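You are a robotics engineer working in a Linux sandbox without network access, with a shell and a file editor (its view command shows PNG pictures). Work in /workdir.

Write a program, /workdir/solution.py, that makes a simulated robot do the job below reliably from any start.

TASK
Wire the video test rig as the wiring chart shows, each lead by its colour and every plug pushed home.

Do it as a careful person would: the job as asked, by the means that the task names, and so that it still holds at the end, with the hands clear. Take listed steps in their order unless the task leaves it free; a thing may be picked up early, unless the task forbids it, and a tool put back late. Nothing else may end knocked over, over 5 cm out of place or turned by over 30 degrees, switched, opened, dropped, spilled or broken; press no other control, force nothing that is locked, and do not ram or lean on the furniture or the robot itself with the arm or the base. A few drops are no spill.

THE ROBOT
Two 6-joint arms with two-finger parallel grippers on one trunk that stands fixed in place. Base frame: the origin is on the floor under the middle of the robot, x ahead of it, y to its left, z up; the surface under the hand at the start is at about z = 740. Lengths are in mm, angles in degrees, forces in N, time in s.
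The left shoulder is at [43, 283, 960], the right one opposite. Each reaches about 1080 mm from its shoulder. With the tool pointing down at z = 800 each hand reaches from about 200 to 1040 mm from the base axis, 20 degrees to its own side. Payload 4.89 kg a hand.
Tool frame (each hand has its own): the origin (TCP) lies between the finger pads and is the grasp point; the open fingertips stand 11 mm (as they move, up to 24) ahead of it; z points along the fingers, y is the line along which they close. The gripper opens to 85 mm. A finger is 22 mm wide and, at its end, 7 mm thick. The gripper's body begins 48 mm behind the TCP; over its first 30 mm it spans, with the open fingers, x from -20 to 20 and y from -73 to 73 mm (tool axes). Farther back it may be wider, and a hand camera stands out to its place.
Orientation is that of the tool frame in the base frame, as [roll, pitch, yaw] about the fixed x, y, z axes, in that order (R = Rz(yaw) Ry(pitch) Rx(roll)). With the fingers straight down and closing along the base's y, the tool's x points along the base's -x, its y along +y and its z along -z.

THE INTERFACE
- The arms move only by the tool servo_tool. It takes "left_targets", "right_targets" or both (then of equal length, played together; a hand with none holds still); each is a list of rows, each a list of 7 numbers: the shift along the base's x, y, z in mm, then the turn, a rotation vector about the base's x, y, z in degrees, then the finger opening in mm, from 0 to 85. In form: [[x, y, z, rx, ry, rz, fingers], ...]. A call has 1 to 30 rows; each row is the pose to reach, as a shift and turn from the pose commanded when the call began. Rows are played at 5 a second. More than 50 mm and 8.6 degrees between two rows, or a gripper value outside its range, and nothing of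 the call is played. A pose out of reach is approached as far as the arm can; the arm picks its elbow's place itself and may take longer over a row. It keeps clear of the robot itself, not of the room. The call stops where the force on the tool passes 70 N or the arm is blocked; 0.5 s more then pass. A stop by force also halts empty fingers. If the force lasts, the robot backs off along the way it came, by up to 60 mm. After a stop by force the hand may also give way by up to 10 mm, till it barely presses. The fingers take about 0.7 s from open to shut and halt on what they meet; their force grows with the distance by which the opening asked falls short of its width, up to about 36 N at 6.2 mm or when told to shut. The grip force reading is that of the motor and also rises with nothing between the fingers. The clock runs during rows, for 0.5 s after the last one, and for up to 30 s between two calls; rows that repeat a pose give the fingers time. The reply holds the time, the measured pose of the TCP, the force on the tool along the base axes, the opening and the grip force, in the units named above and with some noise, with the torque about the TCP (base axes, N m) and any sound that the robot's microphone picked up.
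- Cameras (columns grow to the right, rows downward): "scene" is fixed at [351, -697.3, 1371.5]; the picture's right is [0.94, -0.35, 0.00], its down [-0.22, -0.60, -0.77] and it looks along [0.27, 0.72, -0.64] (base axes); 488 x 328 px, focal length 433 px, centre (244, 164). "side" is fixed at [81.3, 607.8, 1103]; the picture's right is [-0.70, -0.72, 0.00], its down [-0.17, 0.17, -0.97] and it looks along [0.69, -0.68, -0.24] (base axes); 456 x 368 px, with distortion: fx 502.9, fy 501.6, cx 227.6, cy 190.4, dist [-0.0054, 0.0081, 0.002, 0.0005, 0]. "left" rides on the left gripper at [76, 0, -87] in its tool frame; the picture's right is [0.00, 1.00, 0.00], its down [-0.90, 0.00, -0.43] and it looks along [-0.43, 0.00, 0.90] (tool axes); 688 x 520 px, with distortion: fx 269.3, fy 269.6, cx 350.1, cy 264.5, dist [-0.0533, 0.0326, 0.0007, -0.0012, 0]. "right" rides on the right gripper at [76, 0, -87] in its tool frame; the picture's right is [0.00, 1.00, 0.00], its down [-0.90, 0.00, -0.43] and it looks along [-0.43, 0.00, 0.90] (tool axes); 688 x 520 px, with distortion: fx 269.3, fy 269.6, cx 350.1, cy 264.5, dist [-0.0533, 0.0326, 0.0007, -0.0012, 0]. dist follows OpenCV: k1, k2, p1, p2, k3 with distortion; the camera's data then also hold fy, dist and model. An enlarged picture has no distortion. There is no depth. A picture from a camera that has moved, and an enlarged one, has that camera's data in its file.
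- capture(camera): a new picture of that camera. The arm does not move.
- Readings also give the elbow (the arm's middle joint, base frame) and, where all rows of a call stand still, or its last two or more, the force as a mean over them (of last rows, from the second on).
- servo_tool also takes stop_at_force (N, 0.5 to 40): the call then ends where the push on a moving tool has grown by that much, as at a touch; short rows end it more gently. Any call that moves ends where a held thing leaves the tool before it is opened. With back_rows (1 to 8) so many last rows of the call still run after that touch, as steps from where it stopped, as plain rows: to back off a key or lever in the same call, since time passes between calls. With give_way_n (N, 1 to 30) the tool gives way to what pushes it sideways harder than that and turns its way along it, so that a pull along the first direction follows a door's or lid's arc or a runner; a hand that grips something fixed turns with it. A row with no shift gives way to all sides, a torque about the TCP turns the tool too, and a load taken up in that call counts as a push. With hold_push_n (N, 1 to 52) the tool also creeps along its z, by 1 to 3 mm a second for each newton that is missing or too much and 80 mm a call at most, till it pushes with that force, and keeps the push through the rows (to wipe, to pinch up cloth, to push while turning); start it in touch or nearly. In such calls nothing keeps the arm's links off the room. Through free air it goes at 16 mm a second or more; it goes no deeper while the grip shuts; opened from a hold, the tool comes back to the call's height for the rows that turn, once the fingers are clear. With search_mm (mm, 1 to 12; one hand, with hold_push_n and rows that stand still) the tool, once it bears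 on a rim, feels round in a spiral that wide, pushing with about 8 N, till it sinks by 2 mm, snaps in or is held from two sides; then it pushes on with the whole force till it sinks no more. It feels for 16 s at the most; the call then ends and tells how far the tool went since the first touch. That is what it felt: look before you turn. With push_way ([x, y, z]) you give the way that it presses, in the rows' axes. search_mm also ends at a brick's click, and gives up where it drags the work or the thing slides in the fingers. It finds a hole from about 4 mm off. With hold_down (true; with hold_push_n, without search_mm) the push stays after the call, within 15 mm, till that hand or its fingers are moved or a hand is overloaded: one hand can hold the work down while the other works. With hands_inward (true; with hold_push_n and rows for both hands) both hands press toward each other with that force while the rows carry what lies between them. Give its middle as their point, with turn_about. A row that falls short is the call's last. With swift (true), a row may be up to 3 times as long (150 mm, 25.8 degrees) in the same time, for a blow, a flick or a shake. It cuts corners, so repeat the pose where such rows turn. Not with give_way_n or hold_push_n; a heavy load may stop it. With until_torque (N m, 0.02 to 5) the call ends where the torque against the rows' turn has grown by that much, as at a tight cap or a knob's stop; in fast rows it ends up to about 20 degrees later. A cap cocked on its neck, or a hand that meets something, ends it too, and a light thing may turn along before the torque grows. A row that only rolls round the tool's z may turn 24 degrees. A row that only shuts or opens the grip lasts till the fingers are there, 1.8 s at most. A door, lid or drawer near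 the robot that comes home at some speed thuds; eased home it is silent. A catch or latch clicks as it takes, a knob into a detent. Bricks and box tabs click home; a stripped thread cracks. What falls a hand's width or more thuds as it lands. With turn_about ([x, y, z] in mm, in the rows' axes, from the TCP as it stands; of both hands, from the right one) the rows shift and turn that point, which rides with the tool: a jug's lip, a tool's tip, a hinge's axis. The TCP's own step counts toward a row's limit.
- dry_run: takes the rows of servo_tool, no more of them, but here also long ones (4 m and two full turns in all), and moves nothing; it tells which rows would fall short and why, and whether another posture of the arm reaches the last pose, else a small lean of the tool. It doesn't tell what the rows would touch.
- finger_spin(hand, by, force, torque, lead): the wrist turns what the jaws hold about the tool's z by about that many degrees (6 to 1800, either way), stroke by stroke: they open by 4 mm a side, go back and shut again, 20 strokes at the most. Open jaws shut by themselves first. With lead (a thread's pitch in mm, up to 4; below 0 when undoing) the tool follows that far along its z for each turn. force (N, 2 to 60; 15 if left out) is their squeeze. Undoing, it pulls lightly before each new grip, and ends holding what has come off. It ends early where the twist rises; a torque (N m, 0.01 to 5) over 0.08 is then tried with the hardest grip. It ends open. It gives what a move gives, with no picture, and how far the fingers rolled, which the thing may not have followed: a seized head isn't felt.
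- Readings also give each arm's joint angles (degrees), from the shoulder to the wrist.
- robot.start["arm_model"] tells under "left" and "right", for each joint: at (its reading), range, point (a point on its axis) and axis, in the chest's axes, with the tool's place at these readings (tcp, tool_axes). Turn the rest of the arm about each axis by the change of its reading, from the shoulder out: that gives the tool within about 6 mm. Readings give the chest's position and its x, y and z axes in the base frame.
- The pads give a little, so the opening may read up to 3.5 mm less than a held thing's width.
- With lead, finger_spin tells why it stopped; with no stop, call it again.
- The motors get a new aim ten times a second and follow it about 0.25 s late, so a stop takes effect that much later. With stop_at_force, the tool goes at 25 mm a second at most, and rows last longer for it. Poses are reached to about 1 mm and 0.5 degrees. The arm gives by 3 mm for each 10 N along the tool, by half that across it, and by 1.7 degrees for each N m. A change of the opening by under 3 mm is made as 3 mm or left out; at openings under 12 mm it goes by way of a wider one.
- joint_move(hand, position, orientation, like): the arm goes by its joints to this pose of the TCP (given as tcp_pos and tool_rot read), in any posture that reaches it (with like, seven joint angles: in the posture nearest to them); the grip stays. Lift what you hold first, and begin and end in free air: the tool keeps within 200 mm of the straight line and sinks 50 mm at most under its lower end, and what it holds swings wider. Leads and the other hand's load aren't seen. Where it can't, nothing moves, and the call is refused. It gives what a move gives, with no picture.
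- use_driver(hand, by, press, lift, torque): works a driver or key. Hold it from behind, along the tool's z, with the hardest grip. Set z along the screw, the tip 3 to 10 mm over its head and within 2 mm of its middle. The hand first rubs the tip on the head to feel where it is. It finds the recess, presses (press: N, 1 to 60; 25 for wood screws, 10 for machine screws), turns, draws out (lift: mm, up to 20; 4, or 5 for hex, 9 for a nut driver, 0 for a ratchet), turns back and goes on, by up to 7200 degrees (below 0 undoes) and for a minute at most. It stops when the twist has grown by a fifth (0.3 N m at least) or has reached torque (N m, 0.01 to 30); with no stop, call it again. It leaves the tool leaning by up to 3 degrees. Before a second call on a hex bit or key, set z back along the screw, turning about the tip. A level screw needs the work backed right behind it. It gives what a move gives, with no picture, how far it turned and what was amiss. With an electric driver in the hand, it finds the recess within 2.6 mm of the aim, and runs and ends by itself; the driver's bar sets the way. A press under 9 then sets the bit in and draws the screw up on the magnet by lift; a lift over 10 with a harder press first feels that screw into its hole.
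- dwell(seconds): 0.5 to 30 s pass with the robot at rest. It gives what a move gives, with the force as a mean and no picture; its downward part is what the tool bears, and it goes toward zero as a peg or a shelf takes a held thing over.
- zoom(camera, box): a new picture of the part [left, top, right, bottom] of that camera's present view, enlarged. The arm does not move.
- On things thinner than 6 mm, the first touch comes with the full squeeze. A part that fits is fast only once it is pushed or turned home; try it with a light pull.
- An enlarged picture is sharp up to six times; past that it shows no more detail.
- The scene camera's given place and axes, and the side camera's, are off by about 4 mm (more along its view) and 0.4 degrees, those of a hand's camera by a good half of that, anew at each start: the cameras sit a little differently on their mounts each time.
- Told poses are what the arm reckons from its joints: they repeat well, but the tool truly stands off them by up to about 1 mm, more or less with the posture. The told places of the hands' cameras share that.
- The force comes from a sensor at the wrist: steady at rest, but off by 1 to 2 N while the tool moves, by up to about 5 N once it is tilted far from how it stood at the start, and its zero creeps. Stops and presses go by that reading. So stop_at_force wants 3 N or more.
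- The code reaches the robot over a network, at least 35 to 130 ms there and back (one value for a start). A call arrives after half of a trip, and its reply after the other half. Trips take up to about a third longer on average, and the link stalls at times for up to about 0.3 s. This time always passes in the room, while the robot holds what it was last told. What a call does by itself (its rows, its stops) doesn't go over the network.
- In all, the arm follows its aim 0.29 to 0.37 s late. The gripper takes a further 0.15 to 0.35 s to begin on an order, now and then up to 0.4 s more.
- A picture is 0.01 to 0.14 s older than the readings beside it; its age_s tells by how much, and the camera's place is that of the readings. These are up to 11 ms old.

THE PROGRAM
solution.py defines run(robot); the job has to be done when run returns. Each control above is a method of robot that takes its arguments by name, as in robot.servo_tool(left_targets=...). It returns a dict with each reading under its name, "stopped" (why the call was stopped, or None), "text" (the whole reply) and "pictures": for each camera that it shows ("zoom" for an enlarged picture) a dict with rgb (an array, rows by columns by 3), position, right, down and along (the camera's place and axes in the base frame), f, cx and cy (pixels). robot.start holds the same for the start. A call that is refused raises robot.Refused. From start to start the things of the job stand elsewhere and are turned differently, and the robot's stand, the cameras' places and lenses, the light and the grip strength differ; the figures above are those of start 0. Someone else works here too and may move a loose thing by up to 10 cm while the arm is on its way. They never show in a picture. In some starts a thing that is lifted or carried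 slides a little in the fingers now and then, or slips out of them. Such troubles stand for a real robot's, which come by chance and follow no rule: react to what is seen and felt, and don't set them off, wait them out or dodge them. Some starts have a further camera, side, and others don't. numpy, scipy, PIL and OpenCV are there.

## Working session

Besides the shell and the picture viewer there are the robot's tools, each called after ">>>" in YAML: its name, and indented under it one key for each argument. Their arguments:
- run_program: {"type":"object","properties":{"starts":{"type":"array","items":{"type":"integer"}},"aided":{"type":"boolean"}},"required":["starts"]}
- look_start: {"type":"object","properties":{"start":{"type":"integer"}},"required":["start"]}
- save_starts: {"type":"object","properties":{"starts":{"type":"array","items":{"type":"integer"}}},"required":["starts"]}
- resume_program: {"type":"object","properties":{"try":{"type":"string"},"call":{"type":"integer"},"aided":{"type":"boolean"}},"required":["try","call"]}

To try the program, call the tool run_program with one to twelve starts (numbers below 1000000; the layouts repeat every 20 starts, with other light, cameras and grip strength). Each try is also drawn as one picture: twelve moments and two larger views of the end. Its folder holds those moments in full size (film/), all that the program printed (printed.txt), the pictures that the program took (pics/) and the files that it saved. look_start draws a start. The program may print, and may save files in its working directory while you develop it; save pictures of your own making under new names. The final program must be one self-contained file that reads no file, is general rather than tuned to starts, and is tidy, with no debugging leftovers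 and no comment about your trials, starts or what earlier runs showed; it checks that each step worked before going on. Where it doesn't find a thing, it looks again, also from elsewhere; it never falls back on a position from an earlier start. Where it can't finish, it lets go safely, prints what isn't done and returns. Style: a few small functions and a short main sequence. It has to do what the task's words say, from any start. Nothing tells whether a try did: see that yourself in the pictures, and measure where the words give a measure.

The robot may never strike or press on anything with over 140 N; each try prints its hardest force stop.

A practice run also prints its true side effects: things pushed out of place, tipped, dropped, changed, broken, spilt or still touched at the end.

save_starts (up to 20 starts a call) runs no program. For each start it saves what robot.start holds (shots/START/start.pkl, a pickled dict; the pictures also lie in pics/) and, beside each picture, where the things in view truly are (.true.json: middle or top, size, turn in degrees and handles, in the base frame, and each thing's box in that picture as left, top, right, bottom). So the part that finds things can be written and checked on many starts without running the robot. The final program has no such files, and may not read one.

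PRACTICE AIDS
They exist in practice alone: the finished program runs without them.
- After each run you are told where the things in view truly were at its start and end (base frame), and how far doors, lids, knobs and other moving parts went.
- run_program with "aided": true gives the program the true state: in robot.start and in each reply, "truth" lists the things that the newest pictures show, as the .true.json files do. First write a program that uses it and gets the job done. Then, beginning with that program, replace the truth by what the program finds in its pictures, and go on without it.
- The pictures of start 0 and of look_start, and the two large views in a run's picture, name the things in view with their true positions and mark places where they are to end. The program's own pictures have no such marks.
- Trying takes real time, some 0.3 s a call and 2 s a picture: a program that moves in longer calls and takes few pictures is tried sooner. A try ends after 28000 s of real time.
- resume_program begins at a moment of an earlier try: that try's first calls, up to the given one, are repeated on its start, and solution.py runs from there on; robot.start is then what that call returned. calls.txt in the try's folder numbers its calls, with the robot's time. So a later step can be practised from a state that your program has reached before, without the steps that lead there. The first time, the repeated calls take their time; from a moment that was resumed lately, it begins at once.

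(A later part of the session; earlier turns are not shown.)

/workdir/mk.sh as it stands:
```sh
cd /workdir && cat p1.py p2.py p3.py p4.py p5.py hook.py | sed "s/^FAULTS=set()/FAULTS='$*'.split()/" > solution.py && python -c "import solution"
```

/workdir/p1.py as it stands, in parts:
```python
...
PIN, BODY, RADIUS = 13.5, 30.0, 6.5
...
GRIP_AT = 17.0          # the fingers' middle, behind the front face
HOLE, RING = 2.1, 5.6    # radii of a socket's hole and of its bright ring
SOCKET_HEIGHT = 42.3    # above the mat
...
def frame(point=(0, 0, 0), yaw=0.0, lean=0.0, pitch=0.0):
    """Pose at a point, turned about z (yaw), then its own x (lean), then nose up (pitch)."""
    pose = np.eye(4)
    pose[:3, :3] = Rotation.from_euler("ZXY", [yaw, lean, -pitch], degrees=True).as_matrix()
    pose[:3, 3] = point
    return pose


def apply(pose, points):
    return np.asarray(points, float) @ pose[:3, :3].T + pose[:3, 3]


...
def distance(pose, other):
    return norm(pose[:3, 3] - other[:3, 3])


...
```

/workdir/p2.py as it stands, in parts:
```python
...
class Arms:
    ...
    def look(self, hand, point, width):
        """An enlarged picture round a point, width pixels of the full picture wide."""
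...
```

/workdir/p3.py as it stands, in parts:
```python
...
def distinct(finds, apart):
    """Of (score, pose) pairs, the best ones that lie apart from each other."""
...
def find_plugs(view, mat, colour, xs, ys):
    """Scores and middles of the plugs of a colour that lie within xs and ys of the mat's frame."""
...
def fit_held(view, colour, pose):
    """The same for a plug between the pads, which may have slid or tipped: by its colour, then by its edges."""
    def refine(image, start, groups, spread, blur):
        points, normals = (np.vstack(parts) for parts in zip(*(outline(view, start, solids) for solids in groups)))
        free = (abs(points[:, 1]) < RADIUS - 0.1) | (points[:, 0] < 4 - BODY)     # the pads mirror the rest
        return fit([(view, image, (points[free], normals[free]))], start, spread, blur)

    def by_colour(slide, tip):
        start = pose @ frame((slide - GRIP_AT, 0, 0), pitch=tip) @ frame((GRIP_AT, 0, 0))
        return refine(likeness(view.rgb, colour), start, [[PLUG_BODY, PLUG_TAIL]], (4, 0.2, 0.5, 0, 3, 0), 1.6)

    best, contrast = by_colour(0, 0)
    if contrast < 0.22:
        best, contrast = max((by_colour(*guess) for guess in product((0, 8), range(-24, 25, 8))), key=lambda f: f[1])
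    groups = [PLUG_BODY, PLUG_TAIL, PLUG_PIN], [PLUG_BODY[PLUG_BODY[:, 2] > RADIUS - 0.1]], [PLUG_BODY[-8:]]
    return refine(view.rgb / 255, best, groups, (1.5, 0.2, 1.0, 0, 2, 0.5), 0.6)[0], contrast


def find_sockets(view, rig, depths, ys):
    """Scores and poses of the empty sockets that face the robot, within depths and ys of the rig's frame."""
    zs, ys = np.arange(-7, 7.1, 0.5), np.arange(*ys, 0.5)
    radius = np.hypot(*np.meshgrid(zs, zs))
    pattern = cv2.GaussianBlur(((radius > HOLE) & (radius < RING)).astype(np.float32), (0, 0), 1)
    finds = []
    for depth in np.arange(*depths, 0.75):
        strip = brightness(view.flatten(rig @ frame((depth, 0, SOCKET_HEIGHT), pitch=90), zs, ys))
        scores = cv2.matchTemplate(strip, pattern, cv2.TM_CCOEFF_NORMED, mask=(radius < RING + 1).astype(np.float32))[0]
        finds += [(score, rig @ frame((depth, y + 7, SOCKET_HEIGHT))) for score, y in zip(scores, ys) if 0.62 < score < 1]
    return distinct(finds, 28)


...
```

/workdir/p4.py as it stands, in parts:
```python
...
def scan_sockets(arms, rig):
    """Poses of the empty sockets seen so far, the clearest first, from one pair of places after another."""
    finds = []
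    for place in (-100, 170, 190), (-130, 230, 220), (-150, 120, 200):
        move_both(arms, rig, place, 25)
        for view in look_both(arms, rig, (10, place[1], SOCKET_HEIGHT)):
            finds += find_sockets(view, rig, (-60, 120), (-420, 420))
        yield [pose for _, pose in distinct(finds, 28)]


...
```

```bash
cd /workdir && cat p5.py; cat hook.py
```

```text
# ---------------------------------------------------------------- picking up

def clearance(tool, points):
    """About how far points stay from the open gripper and its camera."""
    x, y, z = apply(inv(tool), points).T
    height = TIP - z
    half_width = np.interp(height, (5, 7, 39, 48, 90, 100, 112), (18, 24.5, 24.5, 42, 65, 65, 42))
    half_depth = np.interp(height, (36, 40, 58, 62, 112, 120), (11, 16, 16, 20, 20, 38))
    gripper = np.max([abs(x) - half_depth, abs(y) - half_width, -height], 0)
    camera = np.max([abs(x - 48) - 48, abs(y) - 18, 100 - height], 0)
    return np.minimum(gripper, camera).min(initial=99)


def obstacles(view, rig, sockets, colour, plug):
    """Points on the boxes' fronts and the plugs in them, and points on other leads round a plug."""
    wall = grid(np.arange(0, 160, 5), across(rig, plug) + np.arange(-120, 121, 5))
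    solid = [apply(rig @ frame(pitch=90), wall.reshape(-1, 3))]
    solid += [apply(s.pose, circle(x, RADIUS)) for s in sockets if s.filled for x in range(-45, 0, 5)]
    xs, ys = np.arange(-50, 20), np.arange(-35, 36)
    below = frame((*plug[:2, 3], rig[2, 3] + CORD), yaw_of(plug))
    flat, spots, cords = view.flatten(below, xs, ys), grid(xs, ys), []
    for other in (socket for socket in sockets if socket.colour != colour):
        seen = (cv2.blur(likeness(flat, other.colour), (3, 3)) > 0.7) & (abs(spots[..., 1]) > 3)
        cords += [apply(below, spots[seen] + height * UP) for height in ((0, 30) if other.filled else (0,))]
    return np.vstack(solid), np.vstack(cords)


def flanked(plug, cords):
    """Whether a cord runs along a plug, so near that fingers reaching down to the mat would pinch it too."""
    x, y, _ = apply(inv(plug), cords).T
    near = (-BODY < x) & (x < 0) & (abs(y) < OPEN / 2 + 2)
    return any(len(set(x[near & side].round())) > 20 for side in (y < 0, y > 0))


def astride(rig, plug, along, lean, pitch):
    """The tool pose with the open fingers on both sides of a plug, down to its underside or the mat."""
    tips = plug @ frame((along - GRIP_AT, -lean / 8, 0), 0, lean, pitch)
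    room = apply(tips, grid((-11, 11), (-18, 18)))[..., 2].min() - rig[2, 3]
    return tips @ frame(UP * (TIP - min(room / tips[2, 2], RADIUS))) @ FINGERS_DOWN


def plan_grasp(rig, plug, solid, cords):
    """Where the fingers land, where they slide to before they shut, and where the plug then lies.

    Next to the boxes the hand lands leaning, and draws the plug out to where it can stand upright.
    Where a cord crosses the plug it lands beside that, and sweeps it off on its way along the plug.
    """
    def landing_cost(along, lean, pitch):
        tool = astride(rig, plug, along, lean, pitch)
        return (0.03 * abs(along) + 0.2 * abs(lean) + 0.02 * abs(pitch - PITCH) + 0.005 * abs(lean * pitch)
                - min(clearance(tool, solid), 3) - 0.4 * min(clearance(tool, cords), 2))

    def drawn(by):
        return frame(-by * rig[:3, 0]) @ plug

    def grasp_cost(by, lean, pitch):
        return (0.1 * by + 0.1 * abs(lean) + 0.1 * abs(pitch - PITCH)
                - min(clearance(astride(rig, drawn(by), 0, lean, pitch), solid), 4))

    landing = min(product(range(-30, 31, 5), range(-16, 17, 2), (PITCH, 25, 0, -15)), key=lambda o: landing_cost(*o))
    by, lean, pitch = min(product(range(0, 90, 3), (0, -3, 3), (PITCH, 10, 20)), key=lambda o: grasp_cost(*o))
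    return astride(rig, plug, *landing), astride(rig, drawn(by), 0, lean, pitch), drawn(by)


def in_hand(pitch, x=0, z=TIP - 4):
    """A plug's pose in the frame of a tool that holds it at that pitch, at x and z of that frame."""
    return frame((x, 0, z)) @ FINGERS_DOWN @ frame(pitch=-pitch) @ frame((GRIP_AT, 0, 0))


def hover(middle):
    """The tool pose that has the camera straight above a plug's middle."""
    return middle @ frame((70, 0, 190)) @ FINGERS_DOWN


def locate(arms, rig, colour, hand, middle):
    """A view from above and the pose of the plug below the hand, measured from two places, or None."""
    views = [arms.look(hand, middle[:3, 3], 150)]
    near = find_plugs(views[0], frame((*middle[:2, 3], rig[2, 3])), colour, (-45, 45), (-45, 45))
    if not near:
        return None
    middle = near[0][1]
    arms.shift(hand, -np.copysign(80, middle[:3, 1] @ rig[:3, 0]) * middle[:3, 1], 40)
    views.append(arms.look(hand, middle[:3, 3], 150))
    plug, contrast = fit_loose(views, colour, middle)
    if apply(plug, [(0, 0, 0), (-BODY, 0, 0)])[:, 2].max() < rig[2, 3] + RADIUS + 2.5:
        plug = frame((*plug[:2, 3], rig[2, 3] + RADIUS), yaw_of(plug))
    return (views[0], plug) if contrast > 0.3 else None


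def set_down(arms, hand, goal):
    """Lowers the fingers to a pose, or till they touch. Tells whether they got within a cord's thickness of it."""
    arms.shift(hand, (goal - arms.pose(hand))[:3, 3] + 4 * goal[:3, 2], 2, stop_at_force=4)
    x, y, z = (inv(goal) @ arms.pose(hand))[:3, 3]
    return z > -7.5 and np.hypot(x, y) < 4


def close_on(arms, hand, landing, grasp, shallow):
    """Slides the fingers from where they landed to the grasp, and shuts them. Tells whether they hold a plug."""
    if distance(landing, grasp) > 2:
        arms.move({hand: frame((arms.pose(hand)[2, 3] - landing[2, 3] + 0.5) * UP) @ grasp}, 3)
        set_down(arms, hand, grasp)
    if shallow:
        arms.move({hand: frame(CORD * UP) @ grasp})
    arms.grip(hand, 0)
    return arms.holds(hand)


def let_go(arms, hand):
    arms.grip(hand, 19)
    arms.shift(hand, -110 * arms.pose(hand)[:3, 2], 25)
    arms.gap[hand] = OPEN


def pick(arms, rig, sockets, colour, hand, middle):
    """Takes the plug below the hand. Returns its pose in the tool's frame, or None."""
    view, plug = locate(arms, rig, colour, hand, middle) or (None, None)
    if plug is None or min(distance(plug, socket.pose) for socket in sockets) < PIN:
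        return None
    solid, cords = obstacles(view, rig, sockets, colour, plug)
    landing, grasp, drawn = plan_grasp(rig, plug, solid, cords)
    approach = ({hand: landing @ frame(-height * UP)} for height in (175, 45))
    if all(arms.move(goal, 20, stop_at_force=10) for goal in approach) and set_down(arms, hand, landing):
        if abs((inv(plug) @ drawn)[0, 3]) > 10:      # open fingers can't draw it lengthwise: pull it out for a new try
            arms.shift(hand, 2 * UP)
            arms.grip(hand, 0)
            arms.shift(hand, 5 * UP - 70 * rig[:3, 0], 4, stop_at_force=7)
        elif close_on(arms, hand, landing, grasp, flanked(plug, cords)):
            held = inv(arms.pose(hand)) @ drawn
            x, _, z = apply(held, (-GRIP_AT, 0, 0))
            return in_hand(np.degrees(np.arctan2(held[2, 0], -held[0, 0])), x, z)
    let_go(arms, hand)
    return None


def put_down(arms, tools):
    """Lays what the hands hold on the mat, with the tools at about those poses."""
    for height in 85, 25:
        arms.move({hand: frame((height if arms.holds(hand) else 85) * UP) @ tools[hand] for hand in tools}, 25)
    for hand in tools:
        if arms.holds(hand):
            set_down(arms, hand, tools[hand])
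        let_go(arms, hand)


def step_aside(arms, rig, hand, poses):
    """Takes an idle hand to where it leaves the other one free at all those poses."""
    side = HANDS[hand]
    y = side * max(250, APART + 80 + max(side * across(rig, pose) for pose in poses))
    arms.move({hand: rig @ frame((-130, y, 250)) @ FINGERS_DOWN})


def take(arms, rig, sockets, empty):
    """Takes a lead's loose ends, both if they lie far enough apart. Returns each hand's plug pose in it."""
    colour = empty[0].colour
    middles = find_loose(arms, rig, sockets, colour)
    if not middles:
        return {}
    hands = list(HANDS)
    if across(rig, middles[0]) - across(rig, middles[-1]) < APART:
        hands.sort(key=lambda hand: -HANDS[hand] * (middles[0] + empty[0].pose)[1, 3])
        step_aside(arms, rig, hands.pop(), middles[:1] + [socket.pose for socket in empty])
    arms.move({hand: hover(middle) for hand, middle in zip(hands, middles)})
    picked = {hand: pick(arms, rig, sockets, colour, hand, middle) for hand, middle in zip(hands, middles)}
    held = {hand: plug for hand, plug in picked.items() if plug is not None}
    if 0 < len(held) < len(picked):      # lifting the one end draws the other away from what hems it in
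        grasps = {hand: arms.pose(hand) for hand in held}
        arms.move({hand: frame(210 * UP) @ tool for hand, tool in grasps.items()}, stop_at_force=7)
        put_down(arms, grasps)
        return {}
    return held


# ---------------------------------------------------------------- plugging in

def before(socket, held, lean, gap, above=0):
    """The tool pose that has the held plug's tip a gap before a socket."""
    return socket.pose @ frame((-PIN - gap, 0, above), lean=lean) @ inv(held)


def choose_lean(arms, hand, held, socket):
    """The least roll about the plug's axis with which the arm reaches a socket."""
    leans = -HANDS[hand] * np.array([0, 8, 16, 24])
    return next((lean for lean in leans if arms.reaches(hand, before(socket, held, lean, -PIN - 10, 60))), 0)


def carry(arms, rig, held, places, free):
    """Carries the held plugs over the other leads to places before the boxes. Puts them back if that fails.

    A lead that is free at both ends is first drawn out from under the ones that are plugged in.
    """
    grasps = {hand: arms.pose(hand) for hand in held}
    slack = 12 * (len(held) - 1) * rig[:3, 1]
    legs = [{hand: frame(60 * UP - HANDS[hand] * slack) @ tool for hand, tool in grasps.items()}]
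    if free:
        legs += [{hand: frame(180 * UP - (195 + (inv(rig) @ tool)[0, 3]) * rig[:3, 0]) @ tool
                  for hand, tool in grasps.items()}]
    legs += [{hand: rig @ frame((x, places[hand], z)) @ inv(held[hand]) for hand in held}
             for x, z in ((-110, 190), (-PIN - STANDOFF, 120))]
    if all(arms.move(goals, 28, stop_at_force=7) and all(map(arms.holds, held)) for goals in legs):
        return True
    put_down(arms, grasps)
    return False


def line_up(arms, hand, held, socket, lean):
    """Measures the held plug and its socket in the same pictures. Returns the plug's pose in the hand, or None."""
    for _ in range(4):
        arms.move({hand: before(socket, held, lean, STANDOFF)}, 20)
        if not arms.holds(hand):
            break
        tool = arms.pose(hand)
        plug, plug_contrast = fit_held(arms.look(hand, apply(tool @ held, (-17, 0, 0)), 160), socket.colour, tool @ held)
        ring, ring_contrast = fit_socket(arms.look(hand, socket.pose[:3, 3], 116), socket.pose, (2, 3, 1.5, 0, 0, 0))
        if plug_contrast > 0.22:
            held = inv(tool) @ plug
        if ring_contrast > 0.25:
            socket.pose = ring
            if plug_contrast > 0.22 and abs(across(ring, plug)) < 1.5:
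                return held
    return None


def depth(arms, hand, held, socket):
    """How far the held plug's pin has come into a socket."""
    return (inv(socket.pose) @ arms.pose(hand) @ held)[0, 3] + PIN


def enter(arms, hand, held, socket, lean):
    """Puts the held plug's pin into the socket, feeling for the hole if need be. Tells whether it is in."""
    forward = socket.pose[:3, 0]
    for gap in 10, 6, 3:
        arms.move({hand: before(socket, held, lean, gap)}, 5)
    arms.shift(hand, (PIN + 7) * forward, 1, stop_at_force=8)
    if -4 < depth(arms, hand, held, socket) < 6:
        arms.shift(hand, 0 * forward, hold_push_n=10, search_mm=4, push_way=forward.tolist())
    if depth(arms, hand, held, socket) > 3:
        return True
    arms.shift(hand, -10 * forward)
    return False


def rock(arms, hand, socket, turn):
    """Tips the held plug about the socket's mouth, while pushing it."""
    rows = [[0, 0, 0, *(angle * socket.pose[:3, 1]).tolist(), 0] for angle in np.linspace(0, turn, 13)[1:]]
    arms.servo(**{hand + "_targets": rows}, hold_push_n=20, push_way=socket.pose[:3, 0].tolist(),
               turn_about=(socket.pose - arms.pose(hand))[:3, 3].tolist())


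def press_home(arms, hand, held, socket, lean):
    """Pushes the held plug on till it snaps in. One that jams is rocked, and then gripped anew."""
    snaps = arms.snaps
    for force in 22, 26, 30:
        arms.shift(hand, 20 * socket.pose[:3, 0], 1, stop_at_force=force)
        for turn in 5, -10, 15, -20:
            if arms.snaps == snaps and depth(arms, hand, held, socket) < PIN - 1:
                rock(arms, hand, socket, turn)
        if arms.snaps > snaps:
            return
        reached, held = depth(arms, hand, held, socket), in_hand(PITCH)
        arms.grip(hand, 19)
        arms.move({hand: before(socket, held, lean, -min(reached, 9))}, 5)
        arms.grip(hand, 0)
        if not arms.holds(hand):
            return


def insert(arms, hand, held, socket):
    """Plugs the held plug in and lets it go, or lays it on the mat. Tells whether it snapped in."""
    snaps, lean = arms.snaps, choose_lean(arms, hand, held, socket)
    arms.move({hand: before(socket, held, lean, STANDOFF, 80)}, 30)
    for _ in range(3):
        seen = line_up(arms, hand, held, socket, lean)
        if seen is not None and enter(arms, hand, seen, socket, lean):
            if arms.snaps == snaps:
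                press_home(arms, hand, seen, socket, lean)
            let_go(arms, hand)
            return arms.snaps > snaps
    put_down(arms, {hand: before(socket, held, 0, 90, RADIUS - SOCKET_HEIGHT)})
    return False


def plug_in(arms, rig, held, empty):
    """Brings the held plugs to their sockets and plugs them in, the outer one while the other one waits."""
    goals = {"left": empty[0], "right": empty[-1]}
    places = {hand: across(rig, goals[hand].pose) for hand in held}
    first, *waiting = sorted(held, key=lambda hand: -HANDS[hand] * places[hand])
    for hand in waiting:
        places[hand] = places[first] + HANDS[hand] * max(APART, places["left"] - places["right"])
    if carry(arms, rig, held, places, len(empty) == 2):
        goals[first].filled = insert(arms, first, held[first], goals[first])
        for hand in waiting:
            step_aside(arms, rig, first, [goals[hand].pose])
            goals[hand].filled = insert(arms, hand, held[hand], goals[hand])


def wire(arms, rig, sockets, colour):
    """Plugs both ends of a lead in, taking up anew whatever is still loose."""
    for attempt in range(8):
        empty = [socket for socket in sockets if socket.colour == colour and not socket.filled]
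        if not empty:
            return
        for socket in empty if attempt else ():
            find_again(arms, rig, socket)
        held = take(arms, rig, sockets, empty)
        if held:
            plug_in(arms, rig, held, empty)


def give_up(arms):
    """Lowers what the hands hold till it touches, lets it go, and raises them."""
    for hand in HANDS:
        if arms.holds(hand):
            arms.shift(hand, (TABLE - arms.pose(hand)[2, 3]) * UP, 4, stop_at_force=4)
        let_go(arms, hand)


def run(robot):
    arms = Arms(robot)
    try:
        rig, sockets = survey(arms)
        for colour in wiring_order(arms, rig, sockets):
            wire(arms, rig, sockets, colour)
        for socket, gap in zip(sockets, inspect(arms, rig, sockets)):
            if gap > HOME or not socket.filled:
                print(f"Not done: one {socket.colour} plug is not home in its socket.")
    except (Failure, robot.Refused) as trouble:
        print(f"Not done: the wiring, since {trouble}.")
        give_up(arms)


# ---- debugging hooks (development only)
import pickle, time, sys, traceback
np.set_printoptions(precision=1,suppress=True,linewidth=200)
LOG=[]; CTX={}
def _now(): return CTX['arms'].reply['time'] if 'arms' in CTX else 0
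TRACE=open('trace.txt','w') if __name__!='solution' else sys.stdout
def say(*a): print('%5.0f'%_now(),*a,file=TRACE,flush=True)
def _rel(p): return inv(CTX['rig'])@p if 'rig' in CTX else p
def _ang(p): y,l,q=Rotation.from_matrix(p[:3,:3]).as_euler('ZXY',degrees=True); return np.array([y,l,-q])
_init=Arms.__init__
def _i(self,robot): _init(self,robot); CTX['arms']=self
Arms.__init__=_i
_look=Arms.look
def _l(self,hand,point,width):
    zoom=self.robot.zoom; got={}
    class R:
        def zoom(_,**k): got.update(zoom(**k)); return got
    real=self.robot; self.robot=R()
    try: v=_look(self,hand,point,width)
    finally: self.robot=real
    v.n=len(LOG)
    LOG.append(dict(who=sys._getframe(1).f_code.co_name,hand=hand,tool=self.pose(hand),gap=self.reply[hand+'_finger_gap'],point=np.array(point),t=self.reply['time'],
        jpg=cv2.imencode('.jpg',np.ascontiguousarray(got['pictures']['zoom']['rgb']),[1,95,cv2.IMWRITE_JPEG_SAMPLING_FACTOR,cv2.IMWRITE_JPEG_SAMPLING_FACTOR_444])[1],position=v.position.copy(),axes=v.axes,f=v.focal,c=v.centre,fits=[],truth=got.get('truth')))
    return v
Arms.look=_l
_servo=Arms.servo
def _s(self,**k):
    st=_servo(self,**k); r=self.reply; CTX['calls']=CTX.get('calls',0)+1
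    f=sys._getframe(1); who=f.f_code.co_name
    while f.f_back and who in('_m','move','shift','grip','<genexpr>','<dictcomp>'): f=f.f_back; who=f.f_code.co_name
    hs=[h for h in HANDS if h+'_targets' in k]
    extra=[l[:200] for l in r['text'].split('\n') if not l.startswith(('left','right','chest','time')) and 'changed by as much' not in l and not l.startswith('stopped')]
    LOG.append(dict(who='servo',by=who,t=r['time'],tool={h:self.pose(h) for h in hs},F={h:r[h+'_ft_force'] for h in hs},stop=r['stopped'],extra=extra,gaps={h:r[h+'_finger_gap'] for h in hs},sf=k.get('stop_at_force')))
    big=max(norm(r[h+'_ft_force']) for h in hs)>7
    if extra or big or (st and who!='feel_mat') or k.get('hold_push_n') or (k.get('stop_at_force') and who not in('feel_mat','carry','pick')):
        say('  ',who,*['%s %s F%s g%.1f'%(h[0],_rel(self.pose(h))[:3,3] if who not in('enter','press_home','rock') else 'tip %s'%apply(inv(CTX['ring'])@self.pose(h)@CTX['held'],(PIN,0,0)),np.array(r[h+'_ft_force']),r[h+'_finger_gap']) for h in hs],('STOP' if 'the force on the tool' in r['stopped'] and k.get('stop_at_force') else 'STOP! '+r['stopped'][:75]) if st else '',*extra)
    return st
Arms.servo=_s
_move=Arms.move
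def _m(self,goals,*a,**k):
    if 'drop' in FAULTS and any(self.holds(h) for h in goals):
        f=sys._getframe(1)
        while f.f_code.co_name.startswith('<'): f=f.f_back
        who=f.f_code.co_name; CTX['leg']=CTX.get('leg',0)+1 if CTX.get('last')==who else 0; CTX['last']=who
        p={('carry',0):0.3,('carry',1):0.25}.get((who,CTX['leg']),0.05 if who in('carry','insert','line_up') and 'late' in FAULTS else 0)
        if RNG.random()<p and CTX.get('drops',0)<4 and CTX.get('dropped')!=CTX.get('colour'):
            CTX['drops']=CTX.get('drops',0)+1; CTX['dropped']=CTX.get('colour')
            fr=RNG.uniform(0.5 if CTX['leg']==0 else 0.1,1); P=self.paths(goals,3)
            _move(self,{h:p[int(fr*(len(p)-1))] for h,p in P.items()},*a,**k)
            h=RNG.choice([h for h in goals if self.holds(h)]); say('   FAULT drop',h,who,CTX['leg'],'%.1f'%fr,_rel(self.pose(h))[:3,3]); self.grip(h,17); self.grip(h,0)
            return False
    else: CTX['last']=None
    ok=_move(self,goals,*a,**k)
    if ok and max(distance(self.pose(h),g) for h,g in goals.items())>5: say('   MOVE SHORT in',sys._getframe(1).f_code.co_name,{h:(self.pose(h)-g)[:3,3] for h,g in goals.items()})
    return ok
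Arms.move=_m
_fp=fit_loose
def fit_loose(views,colour,pose):
    p,c=_fp(views,colour,pose); d=inv(pose)@p
    for view in views: LOG[view.n]['fits'].append(('plug',colour,pose,p,c))
    say('   #%d,%d plug %s c%.2f a%s at %s'%(views[0].n,views[1].n,colour,c,_ang(_rel(p)),_rel(p)[:3,3])); return p,c
_in=inspect
def inspect(arms,rig,sockets):
    g=_in(arms,rig,sockets); say('inspect',g,[int(s.filled) for s in sockets]); print('snapped',sum(s.filled for s in sockets),'max gap %.1f'%max(g)); return g
_fh=fit_held
def fit_held(view,colour,pose):
    p,c=_fh(view,colour,pose); d=inv(pose)@p
    LOG[view.n]['fits'].append(('plug',colour,pose,p,c)); CTX['held']=inv(LOG[view.n]['tool'])@p
    say('   #%d held %s c%.2f d%s a%s'%(view.n,colour,c,d[:3,3],_ang(d))); return p,c
_fs=fit_socket
def fit_socket(view,pose,spread):
    p,c=_fs(view,pose,spread); d=inv(pose)@p; CTX['ring']=p
    LOG[view.n]['fits'].append(('ring',None,pose,p,c))
    say('   #%d ring c%.2f d%s at %s'%(view.n,c,d[:3,3],_rel(p)[:3,3])); return p,c
_sv=survey
def survey(arms):
    rig,sockets=_sv(arms); CTX['rig']=rig; CTX['sockets']=sockets
    say('rig',rig[:3,3],'%.1f'%yaw_of(rig),arms.mount,''.join(s.colour[0] for s in sockets)); say(np.array([_rel(s.pose)[:2,3] for s in sockets]).T)
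    LOG.append(dict(who='rig',rig=rig,sockets=[(s.pose.copy(),s.colour) for s in sockets],mount=dict(arms.mount))); return rig,sockets
_gr=plan_grasp
def plan_grasp(rig,plug,solid,cords):
    r=_gr(rig,plug,solid,cords)
    say('   plan',*['%s %s clear %.1f cords %.1f |'%((inv(plug)@t)[:2,3],_ang(inv(plug)@t@FINGERS_DOWN)[1:],clearance(t,solid),clearance(t,cords)) for t in r[:2]]); return r
_fl=flanked
def flanked(plug,cords):
    r=_fl(plug,cords)
    if r: say('   FLANKED')
    return r
def _trace(name):
    f=globals()[name]
    def g(*a,**k):
        say(name,*[x for x in a if isinstance(x,str)],*[x.colour for x in a if isinstance(x,Socket)],*[x for x in a if isinstance(x,(int,np.integer))])
        if name=='wire': CTX['colour']=a[-1]
        r=f(*a,**k)
        if name=='wire' and 'one' in FAULTS: raise Failure('one')
        if name in('pick','insert','carry') and (r is None or r is False): say('  ->',name,r)
        return r
    globals()[name]=g
for _n in('wire','take','pick','insert','carry','put_down'): _trace(_n)
_fa=find_again
def find_again(arms,rig,socket):
    p=socket.pose; _fa(arms,rig,socket); say('   again',socket.colour,(inv(p)@socket.pose)[:3,3] if p is not socket.pose else 'NOT FOUND')
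_cl=choose_lean
def choose_lean(*a):
    l=_cl(*a)
    if l: say('   lean',l)
    return l
FAULTS=set()
RNG=np.random.default_rng(1)
_lu=line_up
def line_up(arms,hand,held,socket,lean):
    held=_lu(arms,hand,held,socket,lean)
    if held is not None and 'aim' in FAULTS and RNG.random()<0.5:
        if RNG.random()<0.2:
            a=RNG.uniform(0,7); r=RNG.uniform(1.5,3.5); off=frame((0,r*np.cos(a),r*np.sin(a))); say('   FAULT aim',off[:3,3])
        else:
            p=RNG.choice([-1,1])*RNG.uniform(5,11); off=frame((PIN,0,0))@frame(pitch=p)@frame((-PIN,0,0)); say('   FAULT pitch %.0f'%p)
        held=held@off; CTX['held']=held
    return held
_run=run
def run(robot):
    if 'left' not in robot.start.get('pictures',{}):
        robot.start['pictures']={h:robot.capture(camera=h)['pictures'][h] for h in HANDS}
        robot.start.setdefault('arm_model',{h:{'point':[[60,420*s,0]]} for h,s in HANDS.items()})
    global RNG; RNG=np.random.default_rng(int(robot.start['pictures']['left']['rgb'].sum())%100000)
    try: _run(robot)
    except Exception: traceback.print_exc(file=sys.stdout)
    finally:
        say('END'); pickle.dump(LOG,open('log.pkl','wb'))
```

```bash
cd /workdir && python - <<'E'
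import re
s=open('p5.py').read()
s=s.replace("""    if apply(plug, [(0, 0, 0), (-BODY, 0, 0)])[:, 2].max() < rig[2, 3] + RADIUS + 2.5:
""","""    if apply(plug, (-BODY / 2, 0, 0))[2] < rig[2, 3] + RADIUS + 2:
""")
s=s.replace("return (views[0], plug) if contrast > 0.3 else None","return (views[0], plug) if contrast > 0.25 else None")
s=s.replace("""        plug, plug_contrast = fit_held(arms.look(hand, apply(tool @ held, (-17, 0, 0)), 160), socket.colour, tool @ held)
""","""        view = arms.look(hand, apply(tool @ held, (-GRIP_AT, 0, 0)), 160)
        plug, plug_contrast = fit_held(view, socket.colour, tool @ held)
""")
s=s.replace("plug_contrast > 0.22","plug_contrast > 0.18")
open('p5.py','w').write(s)
s=open('p3.py').read()
s=s.replace("    if contrast < 0.22:","    if contrast < 0.25:")
open('p3.py','w').write(s)
E
awk 'length>120{print FILENAME": "FNR": "$0}' p1.py p2.py p3.py p4.py p5.py
```

```text
p3.py: 83:         finds += [(score, rig @ frame((depth, y + 7, SOCKET_HEIGHT))) for score, y in zip(scores, ys) if 0.62 < score < 1]
p4.py: 118:         more = [(score, pose) for view in views for score, pose in find_plugs(view, rig, colour, (-330, -14), (-420, 420))
```

```bash
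cd /workdir && python - <<'E'
s=open('p3.py').read()
s=s.replace("""        scores = cv2.matchTemplate(strip, pattern, cv2.TM_CCOEFF_NORMED, mask=(radius < RING + 1).astype(np.float32))[0]
        finds += [(score, rig @ frame((depth, y + 7, SOCKET_HEIGHT))) for score, y in zip(scores, ys) if 0.62 < score < 1]
""","""        scores = cv2.matchTemplate(strip, pattern, cv2.TM_CCOEFF_NORMED, mask=mask)[0]
        finds += [(score, rig @ frame((depth, y + 7, SOCKET_HEIGHT)))
                  for score, y in zip(scores, ys) if 0.62 < score < 1]
""")
s=s.replace("""    finds = []
    for depth in np.arange(*depths, 0.75):""","""    mask, finds = (radius < RING + 1).astype(np.float32), []
    for depth in np.arange(*depths, 0.75):""")
open('p3.py','w').write(s)
s=open('p4.py').read()
s=s.replace("""        more = [(score, pose) for view in views for score, pose in find_plugs(view, rig, colour, (-330, -14), (-420, 420))
                if all(distance(pose, socket) > 60 for socket in filled)]
        finds = distinct(finds + more, 28)[:2 - len(filled)]
""","""        finds += [find for view in views for find in find_plugs(view, rig, colour, (-330, -14), (-420, 420))
                  if all(distance(find[1], socket) > 60 for socket in filled)]
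        finds = distinct(finds, 28)[:2 - len(filled)]
""")
open('p4.py','w').write(s)
s=open('p1.py').read()
s='''"""Wires the video test rig as its chart shows.

The hand cameras find the leads and the row of sockets, and read the chart. Lead by lead, the hands take both plugs,
carry them over the other leads, line each one up with its socket by sight, and push it in till it snaps.
"""
'''+s
open('p1.py','w').write(s)
E
awk 'length>120{print FILENAME": "FNR": "$0}' p1.py p2.py p3.py p4.py p5.py; sh mk.sh; ls runs | tail -3
```

```text
032_start264
032_start276
032_start76
```

>>> run_program:
  starts: [217,76,276,262,237,257,264,228]
  aided: true

```text
start 217: the program ran to its end; ended at 926 s after 397 calls; force stops 0; side effects: none; picture: runs/033_start217/film.png
truly, at the start (base frame, mm): video lead middle [692.0, 98.0, 753.0]; jack plug middle [692.0, 330.0, 756.0], turned -59.0 degrees; jack plug middle [692.0, -134.0, 756.0], turned -20.0 degrees; audio lead middle [661.0, -48.0, 753.0]; jack plug middle [661.0, 184.0, 756.0], turned -62.0 degrees; jack plug middle [661.0, -280.0, 756.0], turned -53.0 degrees; video lead middle [630.0, 86.0, 753.0]; jack plug middle [630.0, 318.0, 756.0], turned -62.0 degrees; jack plug middle [630.0, -146.0, 756.0], turned -53.0 degrees; video lead middle [599.0, -34.0, 753.0]; jack plug middle [599.0, 198.0, 756.0], turned -63.0 degrees; jack plug middle [599.0, -266.0, 756.0], turned -32.0 degrees; audio lead middle [568.0, 104.0, 753.0]; jack plug middle [568.0, 336.0, 756.0], turned -40.0 degrees; jack plug middle [568.0, -128.0, 756.0], turned -24.0 degrees; video lead middle [537.0, -46.0, 753.0]
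truly, at the end (base frame, mm): video lead middle [601.0, 11.0, 770.0]; jack plug middle [720.0, 93.0, 792.0], turned -90.0 degrees; jack plug middle [721.0, -72.0, 792.0], turned -90.0 degrees; audio lead middle [600.0, 241.0, 770.0]; jack plug middle [721.0, 291.0, 792.0], turned 80.0 degrees; jack plug middle [720.0, 188.0, 792.0], turned 171.0 degrees; video lead middle [600.0, -202.0, 770.0]; jack plug middle [720.0, -148.0, 792.0], turned -56.0 degrees; jack plug middle [721.0, -260.0, 792.0], turned -143.0 degrees; video lead middle [613.0, 26.0, 779.0]; jack plug middle [720.0, 156.0, 792.0], turned 46.0 degrees; jack plug middle [721.0, -104.0, 792.0], turned -179.0 degrees; audio lead middle [599.0, 280.0, 772.0]; jack plug middle [720.0, 335.0, 792.0], turned -157.0 degrees; jack plug middle [720.0, 221.0, 792.0], turned 18.0 degrees; video lead middle [599.0, 29.0, 771.0]
snapped 14 max gap 4.9

start 76: the program ran to its end; ended at 882 s after 374 calls; force stops 0; side effects: none; picture: runs/033_start76/film.png
truly, at the start (base frame, mm): video lead middle [692.0, 98.0, 753.0]; jack plug middle [692.0, 330.0, 756.0], turned -59.0 degrees; jack plug middle [692.0, -134.0, 756.0], turned -20.0 degrees; audio lead middle [661.0, -48.0, 753.0]; jack plug middle [661.0, 184.0, 756.0], turned -62.0 degrees; jack plug middle [661.0, -280.0, 756.0], turned -53.0 degrees; video lead middle [630.0, 86.0, 753.0]; jack plug middle [630.0, 318.0, 756.0], turned -62.0 degrees; jack plug middle [630.0, -146.0, 756.0], turned -53.0 degrees; video lead middle [599.0, -34.0, 753.0]; jack plug middle [599.0, 198.0, 756.0], turned -63.0 degrees; jack plug middle [599.0, -266.0, 756.0], turned -32.0 degrees; audio lead middle [568.0, 104.0, 753.0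]; jack plug middle [568.0, 336.0, 756.0], turned -40.0 degrees; jack plug middle [568.0, -128.0, 756.0], turned -24.0 degrees; video lead middle [537.0, -46.0, 753.0]
truly, at the end (base frame, mm): video lead middle [602.0, 11.0, 769.0]; jack plug middle [720.0, 92.0, 792.0], turned 79.0 degrees; jack plug middle [720.0, -72.0, 792.0], turned 99.0 degrees; audio lead middle [600.0, 241.0, 770.0]; jack plug middle [720.0, 291.0, 792.0], turned 77.0 degrees; jack plug middle [720.0, 188.0, 792.0], turned -123.0 degrees; video lead middle [600.0, -203.0, 770.0]; jack plug middle [720.0, -148.0, 792.0], turned -22.0 degrees; jack plug middle [720.0, -260.0, 792.0], turned 109.0 degrees; video lead middle [613.0, 25.0, 778.0]; jack plug middle [720.0, 156.0, 792.0], turned 30.0 degrees; jack plug middle [720.0, -104.0, 792.0], turned -121.0 degrees; audio lead middle [599.0, 280.0, 772.0]; jack plug middle [720.0, 335.0, 792.0], turned -98.0 degrees; jack plug middle [720.0, 220.0, 792.0], turned -61.0 degrees; video lead middle [599.0, 29.0, 770.0]
snapped 14 max gap 3.2

start 276: the program ran to its end; ended at 876 s after 375 calls; force stops 0; side effects: none; picture: runs/033_start276/film.png
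truly, at the start (base frame, mm): video lead middle [692.0, 98.0, 753.0]; jack plug middle [692.0, 330.0, 756.0], turned -59.0 degrees; jack plug middle [692.0, -134.0, 756.0], turned -20.0 degrees; audio lead middle [661.0, -48.0, 753.0]; jack plug middle [661.0, 184.0, 756.0], turned -62.0 degrees; jack plug middle [661.0, -280.0, 756.0], turned -53.0 degrees; video lead middle [630.0, 86.0, 753.0]; jack plug middle [630.0, 318.0, 756.0], turned -62.0 degrees; jack plug middle [630.0, -146.0, 756.0], turned -53.0 degrees; video lead middle [599.0, -34.0, 753.0]; jack plug middle [599.0, 198.0, 756.0], turned -63.0 degrees; jack plug middle [599.0, -266.0, 756.0], turned -32.0 degrees; audio lead middle [568.0, 104.0, 753.0]; jack plug middle [568.0, 336.0, 756.0], turned -40.0 degrees; jack plug middle [568.0, -128.0, 756.0], turned -24.0 degrees; video lead middle [537.0, -46.0, 753.0]
truly, at the end (base frame, mm): video lead middle [602.0, 11.0, 769.0]; jack plug middle [720.0, 92.0, 792.0], turned 16.0 degrees; jack plug middle [720.0, -72.0, 792.0], turned 100.0 degrees; audio lead middle [600.0, 241.0, 770.0]; jack plug middle [720.0, 291.0, 792.0], turned 70.0 degrees; jack plug middle [720.0, 188.0, 792.0], turned 140.0 degrees; video lead middle [600.0, -203.0, 770.0]; jack plug middle [720.0, -148.0, 792.0], turned 59.0 degrees; jack plug middle [720.0, -260.0, 792.0], turned 160.0 degrees; video lead middle [613.0, 25.0, 778.0]; jack plug middle [720.0, 156.0, 792.0], turned 25.0 degrees; jack plug middle [720.0, -104.0, 792.0], turned 121.0 degrees; audio lead middle [599.0, 280.0, 772.0]; jack plug middle [720.0, 335.0, 792.0], turned 144.0 degrees; jack plug middle [720.0, 220.0, 792.0], turned -19.0 degrees; video lead middle [599.0, 29.0, 770.0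]
snapped 14 max gap 1.1

start 262: the program ran to its end; ended at 911 s after 386 calls; force stops 0; side effects: none; picture: runs/033_start262/film.png
truly, at the start (base frame, mm): video lead middle [679.0, 102.0, 753.0]; jack plug middle [678.0, 334.0, 756.0], turned -68.0 degrees; jack plug middle [680.0, -130.0, 756.0], turned -14.0 degrees; audio lead middle [649.0, -44.0, 753.0]; jack plug middle [648.0, 188.0, 756.0], turned -69.0 degrees; jack plug middle [649.0, -276.0, 756.0], turned -47.0 degrees; video lead middle [617.0, 90.0, 753.0]; jack plug middle [616.0, 322.0, 756.0], turned -69.0 degrees; jack plug middle [618.0, -142.0, 756.0], turned -47.0 degrees; video lead middle [586.0, -30.0, 753.0]; jack plug middle [586.0, 202.0, 756.0], turned -66.0 degrees; jack plug middle [587.0, -262.0, 756.0], turned -25.0 degrees; audio lead middle [555.0, 108.0, 753.0]; jack plug middle [554.0, 340.0, 756.0], turned -39.0 degrees; jack plug middle [556.0, -124.0, 756.0], turned -18.0 degrees; video lead middle [525.0, -42.0, 753.0]
truly, at the end (base frame, mm): video lead middle [589.0, 16.0, 770.0]; jack plug middle [707.0, 97.0, 792.0], turned -89.0 degrees; jack plug middle [708.0, -67.0, 792.0], turned -90.0 degrees; audio lead middle [586.0, 246.0, 770.0]; jack plug middle [707.0, 296.0, 792.0], turned 80.0 degrees; jack plug middle [707.0, 193.0, 792.0], turned -116.0 degrees; video lead middle [588.0, -198.0, 770.0]; jack plug middle [709.0, -143.0, 792.0], turned 15.0 degrees; jack plug middle [708.0, -255.0, 792.0], turned -177.0 degrees; video lead middle [601.0, 31.0, 778.0]; jack plug middle [707.0, 161.0, 792.0], turned 11.0 degrees; jack plug middle [708.0, -99.0, 792.0], turned 125.0 degrees; audio lead middle [585.0, 284.0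, 772.0]; jack plug middle [707.0, 340.0, 792.0], turned 97.0 degrees; jack plug middle [706.0, 226.0, 792.0], turned -14.0 degrees; video lead middle [587.0, 33.0, 771.0]
snapped 14 max gap 2.1

start 237: the program ran to its end; ended at 903 s after 377 calls; force stops 0; side effects: none; picture: runs/033_start237/film.png
truly, at the start (base frame, mm): video lead middle [692.0, 98.0, 753.0]; jack plug middle [692.0, 330.0, 756.0], turned -59.0 degrees; jack plug middle [692.0, -134.0, 756.0], turned -20.0 degrees; audio lead middle [661.0, -48.0, 753.0]; jack plug middle [661.0, 184.0, 756.0], turned -62.0 degrees; jack plug middle [661.0, -280.0, 756.0], turned -53.0 degrees; video lead middle [630.0, 86.0, 753.0]; jack plug middle [630.0, 318.0, 756.0], turned -62.0 degrees; jack plug middle [630.0, -146.0, 756.0], turned -53.0 degrees; video lead middle [599.0, -34.0, 753.0]; jack plug middle [599.0, 198.0, 756.0], turned -63.0 degrees; jack plug middle [599.0, -266.0, 756.0], turned -32.0 degrees; audio lead middle [568.0, 104.0, 753.0]; jack plug middle [568.0, 336.0, 756.0], turned -40.0 degrees; jack plug middle [568.0, -128.0, 756.0], turned -24.0 degrees; video lead middle [537.0, -46.0, 753.0]
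truly, at the end (base frame, mm): video lead middle [602.0, 11.0, 769.0]; jack plug middle [720.0, 92.0, 792.0], turned 75.0 degrees; jack plug middle [720.0, -73.0, 792.0], turned 124.0 degrees; audio lead middle [600.0, 241.0, 770.0]; jack plug middle [721.0, 291.0, 792.0], turned 64.0 degrees; jack plug middle [720.0, 188.0, 792.0], turned -169.0 degrees; video lead middle [600.0, -202.0, 770.0]; jack plug middle [720.0, -148.0, 792.0], turned -8.0 degrees; jack plug middle [720.0, -260.0, 792.0], turned -149.0 degrees; video lead middle [613.0, 25.0, 778.0]; jack plug middle [720.0, 156.0, 792.0], turned 29.0 degrees; jack plug middle [720.0, -104.0, 792.0], turned -166.0 degrees; audio lead middle [599.0, 279.0, 772.0]; jack plug middle [721.0, 335.0, 792.0], turned 84.0 degrees; jack plug middle [721.0, 220.0, 792.0], turned 64.0 degrees; video lead middle [600.0, 29.0, 770.0]
snapped 14 max gap 4.9

start 257: the program ran to its end; ended at 891 s after 380 calls; force stops 0; side effects: none; picture: runs/033_start257/film.png
truly, at the start (base frame, mm): video lead middle [692.0, 98.0, 753.0]; jack plug middle [692.0, 330.0, 756.0], turned -59.0 degrees; jack plug middle [692.0, -134.0, 756.0], turned -20.0 degrees; audio lead middle [661.0, -48.0, 753.0]; jack plug middle [661.0, 184.0, 756.0], turned -62.0 degrees; jack plug middle [661.0, -280.0, 756.0], turned -53.0 degrees; video lead middle [630.0, 86.0, 753.0]; jack plug middle [630.0, 318.0, 756.0], turned -62.0 degrees; jack plug middle [630.0, -146.0, 756.0], turned -53.0 degrees; video lead middle [599.0, -34.0, 753.0]; jack plug middle [599.0, 198.0, 756.0], turned -63.0 degrees; jack plug middle [599.0, -266.0, 756.0], turned -32.0 degrees; audio lead middle [568.0, 104.0, 753.0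]; jack plug middle [568.0, 336.0, 756.0], turned -40.0 degrees; jack plug middle [568.0, -128.0, 756.0], turned -24.0 degrees; video lead middle [537.0, -46.0, 753.0]
truly, at the end (base frame, mm): video lead middle [602.0, 11.0, 769.0]; jack plug middle [720.0, 92.0, 792.0], turned 60.0 degrees; jack plug middle [720.0, -72.0, 792.0], turned 121.0 degrees; audio lead middle [600.0, 241.0, 770.0]; jack plug middle [720.0, 291.0, 792.0], turned 55.0 degrees; jack plug middle [720.0, 188.0, 792.0], turned -115.0 degrees; video lead middle [600.0, -203.0, 770.0]; jack plug middle [720.0, -148.0, 792.0], turned 67.0 degrees; jack plug middle [720.0, -260.0, 792.0], turned -142.0 degrees; video lead middle [613.0, 25.0, 778.0]; jack plug middle [720.0, 156.0, 792.0], turned 36.0 degrees; jack plug middle [720.0, -104.0, 792.0], turned -135.0 degrees; audio lead middle [599.0, 279.0, 772.0]; jack plug middle [720.0, 335.0, 792.0], turned -142.0 degrees; jack plug middle [720.0, 220.0, 792.0], turned -16.0 degrees; video lead middle [599.0, 29.0, 770.0]
snapped 14 max gap 3.2

start 264: the program ran to its end; ended at 862 s after 379 calls; force stops 0; side effects: none; picture: runs/033_start264/film.png
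truly, at the start (base frame, mm): video lead middle [787.0, 141.0, 753.0]; jack plug middle [785.0, 373.0, 756.0], turned -67.0 degrees; jack plug middle [788.0, -91.0, 756.0], turned -14.0 degrees; audio lead middle [756.0, -5.0, 753.0]; jack plug middle [755.0, 227.0, 756.0], turned -69.0 degrees; jack plug middle [758.0, -237.0, 756.0], turned -47.0 degrees; video lead middle [725.0, 129.0, 753.0]; jack plug middle [723.0, 361.0, 756.0], turned -69.0 degrees; jack plug middle [726.0, -103.0, 756.0], turned -47.0 degrees; video lead middle [694.0, 8.0, 753.0]; jack plug middle [693.0, 240.0, 756.0], turned -66.0 degrees; jack plug middle [696.0, -224.0, 756.0], turned -25.0 degrees; audio lead middle [663.0, 146.0, 753.0]; jack plug middle [661.0, 378.0, 756.0], turned -39.0 degrees; jack plug middle [664.0, -86.0, 756.0], turned -18.0 degrees; video lead middle [632.0, -4.0, 753.0]
truly, at the end (base frame, mm): video lead middle [697.0, 54.0, 769.0]; jack plug middle [815.0, 135.0, 792.0], turned 70.0 degrees; jack plug middle [816.0, -29.0, 792.0], turned 129.0 degrees; audio lead middle [693.0, 283.0, 770.0]; jack plug middle [814.0, 334.0, 792.0], turned 57.0 degrees; jack plug middle [814.0, 231.0, 792.0], turned -88.0 degrees; video lead middle [696.0, -160.0, 770.0]; jack plug middle [816.0, -105.0, 792.0], turned 47.0 degrees; jack plug middle [817.0, -217.0, 792.0], turned 174.0 degrees; video lead middle [708.0, 68.0, 778.0]; jack plug middle [815.0, 199.0, 792.0], turned 68.0 degrees; jack plug middle [816.0, -61.0, 792.0], turned -121.0 degrees; audio lead middle [693.0, 325.0, 772.0]; jack plug middle [814.0, 378.0, 792.0], turned -177.0 degrees; jack plug middle [814.0, 263.0, 792.0], turned -88.0 degrees; video lead middle [694.0, 72.0, 770.0]
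snapped 14 max gap 2.0

start 228: the program ran to its end; ended at 884 s after 381 calls; force stops 0; side effects: none; picture: runs/033_start228/film.png
truly, at the start (base frame, mm): video lead middle [689.0, 192.0, 753.0]; jack plug middle [692.0, 424.0, 756.0], turned -69.0 degrees; jack plug middle [685.0, -40.0, 756.0], turned -15.0 degrees; audio lead middle [655.0, 46.0, 753.0]; jack plug middle [659.0, 278.0, 756.0], turned -70.0 degrees; jack plug middle [652.0, -186.0, 756.0], turned -48.0 degrees; video lead middle [626.0, 181.0, 753.0]; jack plug middle [630.0, 413.0, 756.0], turned -70.0 degrees; jack plug middle [623.0, -51.0, 756.0], turned -48.0 degrees; video lead middle [594.0, 61.0, 753.0]; jack plug middle [597.0, 293.0, 756.0], turned -67.0 degrees; jack plug middle [590.0, -171.0, 756.0], turned -26.0 degrees; audio lead middle [565.0, 200.0, 753.0]; jack plug middle [568.0, 432.0, 756.0], turned -40.0 degrees; jack plug middle [561.0, -32.0, 756.0], turned -19.0 degrees; video lead middle [532.0, 50.0, 753.0]
truly, at the end (base frame, mm): video lead middle [597.0, 106.0, 769.0]; jack plug middle [717.0, 186.0, 792.0], turned 75.0 degrees; jack plug middle [715.0, 22.0, 792.0], turned 110.0 degrees; audio lead middle [599.0, 336.0, 770.0]; jack plug middle [720.0, 385.0, 792.0], turned 82.0 degrees; jack plug middle [718.0, 281.0, 792.0], turned -90.0 degrees; video lead middle [593.0, -107.0, 770.0]; jack plug middle [714.0, -54.0, 792.0], turned -26.0 degrees; jack plug middle [712.0, -167.0, 792.0], turned -112.0 degrees; video lead middle [609.0, 121.0, 778.0]; jack plug middle [718.0, 250.0, 792.0], turned 36.0 degrees; jack plug middle [714.0, -10.0, 792.0], turned 151.0 degrees; audio lead middle [599.0, 376.0, 771.0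]; jack plug middle [721.0, 429.0, 792.0], turned -144.0 degrees; jack plug middle [719.0, 313.0, 792.0], turned -89.0 degrees; video lead middle [595.0, 125.0, 770.0]
snapped 14 max gap 2.8
```

```bash
cd /workdir; python stats4.py 033 420 | cut -c1-400; grep -h inspect runs/033_*/trace.txt
```

```text
033_start217
033_start228
033_start237
033_start257
033_start262
033_start264
033_start276
033_start76
  926 inspect [-0.7  3.8 -0.6  4.9 -1.6 -1.4 -2.1 -1.3 -0.8 -0.6 -0.9  0.3 -1.1 -1.9] [1, 1, 1, 1, 1, 1, 1, 1, 1, 1, 1, 1, 1, 1]
  884 inspect [-2.   0.7 -1.3  2.8 -1.3 -1.4 -2.6 -1.2 -2.9 -0.9 -1.1  2.8 -1.3 -3.2] [1, 1, 1, 1, 1, 1, 1, 1, 1, 1, 1, 1, 1, 1]
  903 inspect [-1.1 -0.1 -1.4  4.9 -1.  -0.8 -1.2 -1.8 -2.7 -0.7 -1.2  1.7 -1.6 -1.6] [1, 1, 1, 1, 1, 1, 1, 1, 1, 1, 1, 1, 1, 1]
  890 inspect [-0.7  0.1  0.5  3.2 -0.4 -0.3 -0.1 -0.4 -0.2  0.2  0.1  1.  -0.3 -0.4] [1, 1, 1, 1, 1, 1, 1, 1, 1, 1, 1, 1, 1, 1]
  910 inspect [-1.5 -0.7  0.3  2.1 -1.4 -0.9 -2.  -2.3 -1.7 -0.6 -1.4 -0.3 -1.8 -1.8] [1, 1, 1, 1, 1, 1, 1, 1, 1, 1, 1, 1, 1, 1]
  862 inspect [-1.   2.  -1.4  0.1 -1.9 -1.1 -1.2 -1.  -1.1 -1.7 -1.   1.9 -1.  -3.3] [1, 1, 1, 1, 1, 1, 1, 1, 1, 1, 1, 1, 1, 1]
  876 inspect [-1.   0.2 -0.9  1.1 -0.8  0.3 -0.6 -0.5  0.1 -0.6 -1.  -0.2 -0.9 -1.7] [1, 1, 1, 1, 1, 1, 1, 1, 1, 1, 1, 1, 1, 1]
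  881 inspect [-0.9  3.2 -0.5  0.6 -0.9 -0.8 -2.6 -1.  -1.8 -1.7 -2.  -1.8 -1.  -2.3] [1, 1, 1, 1, 1, 1, 1, 1, 1, 1, 1, 1, 1, 1]
```

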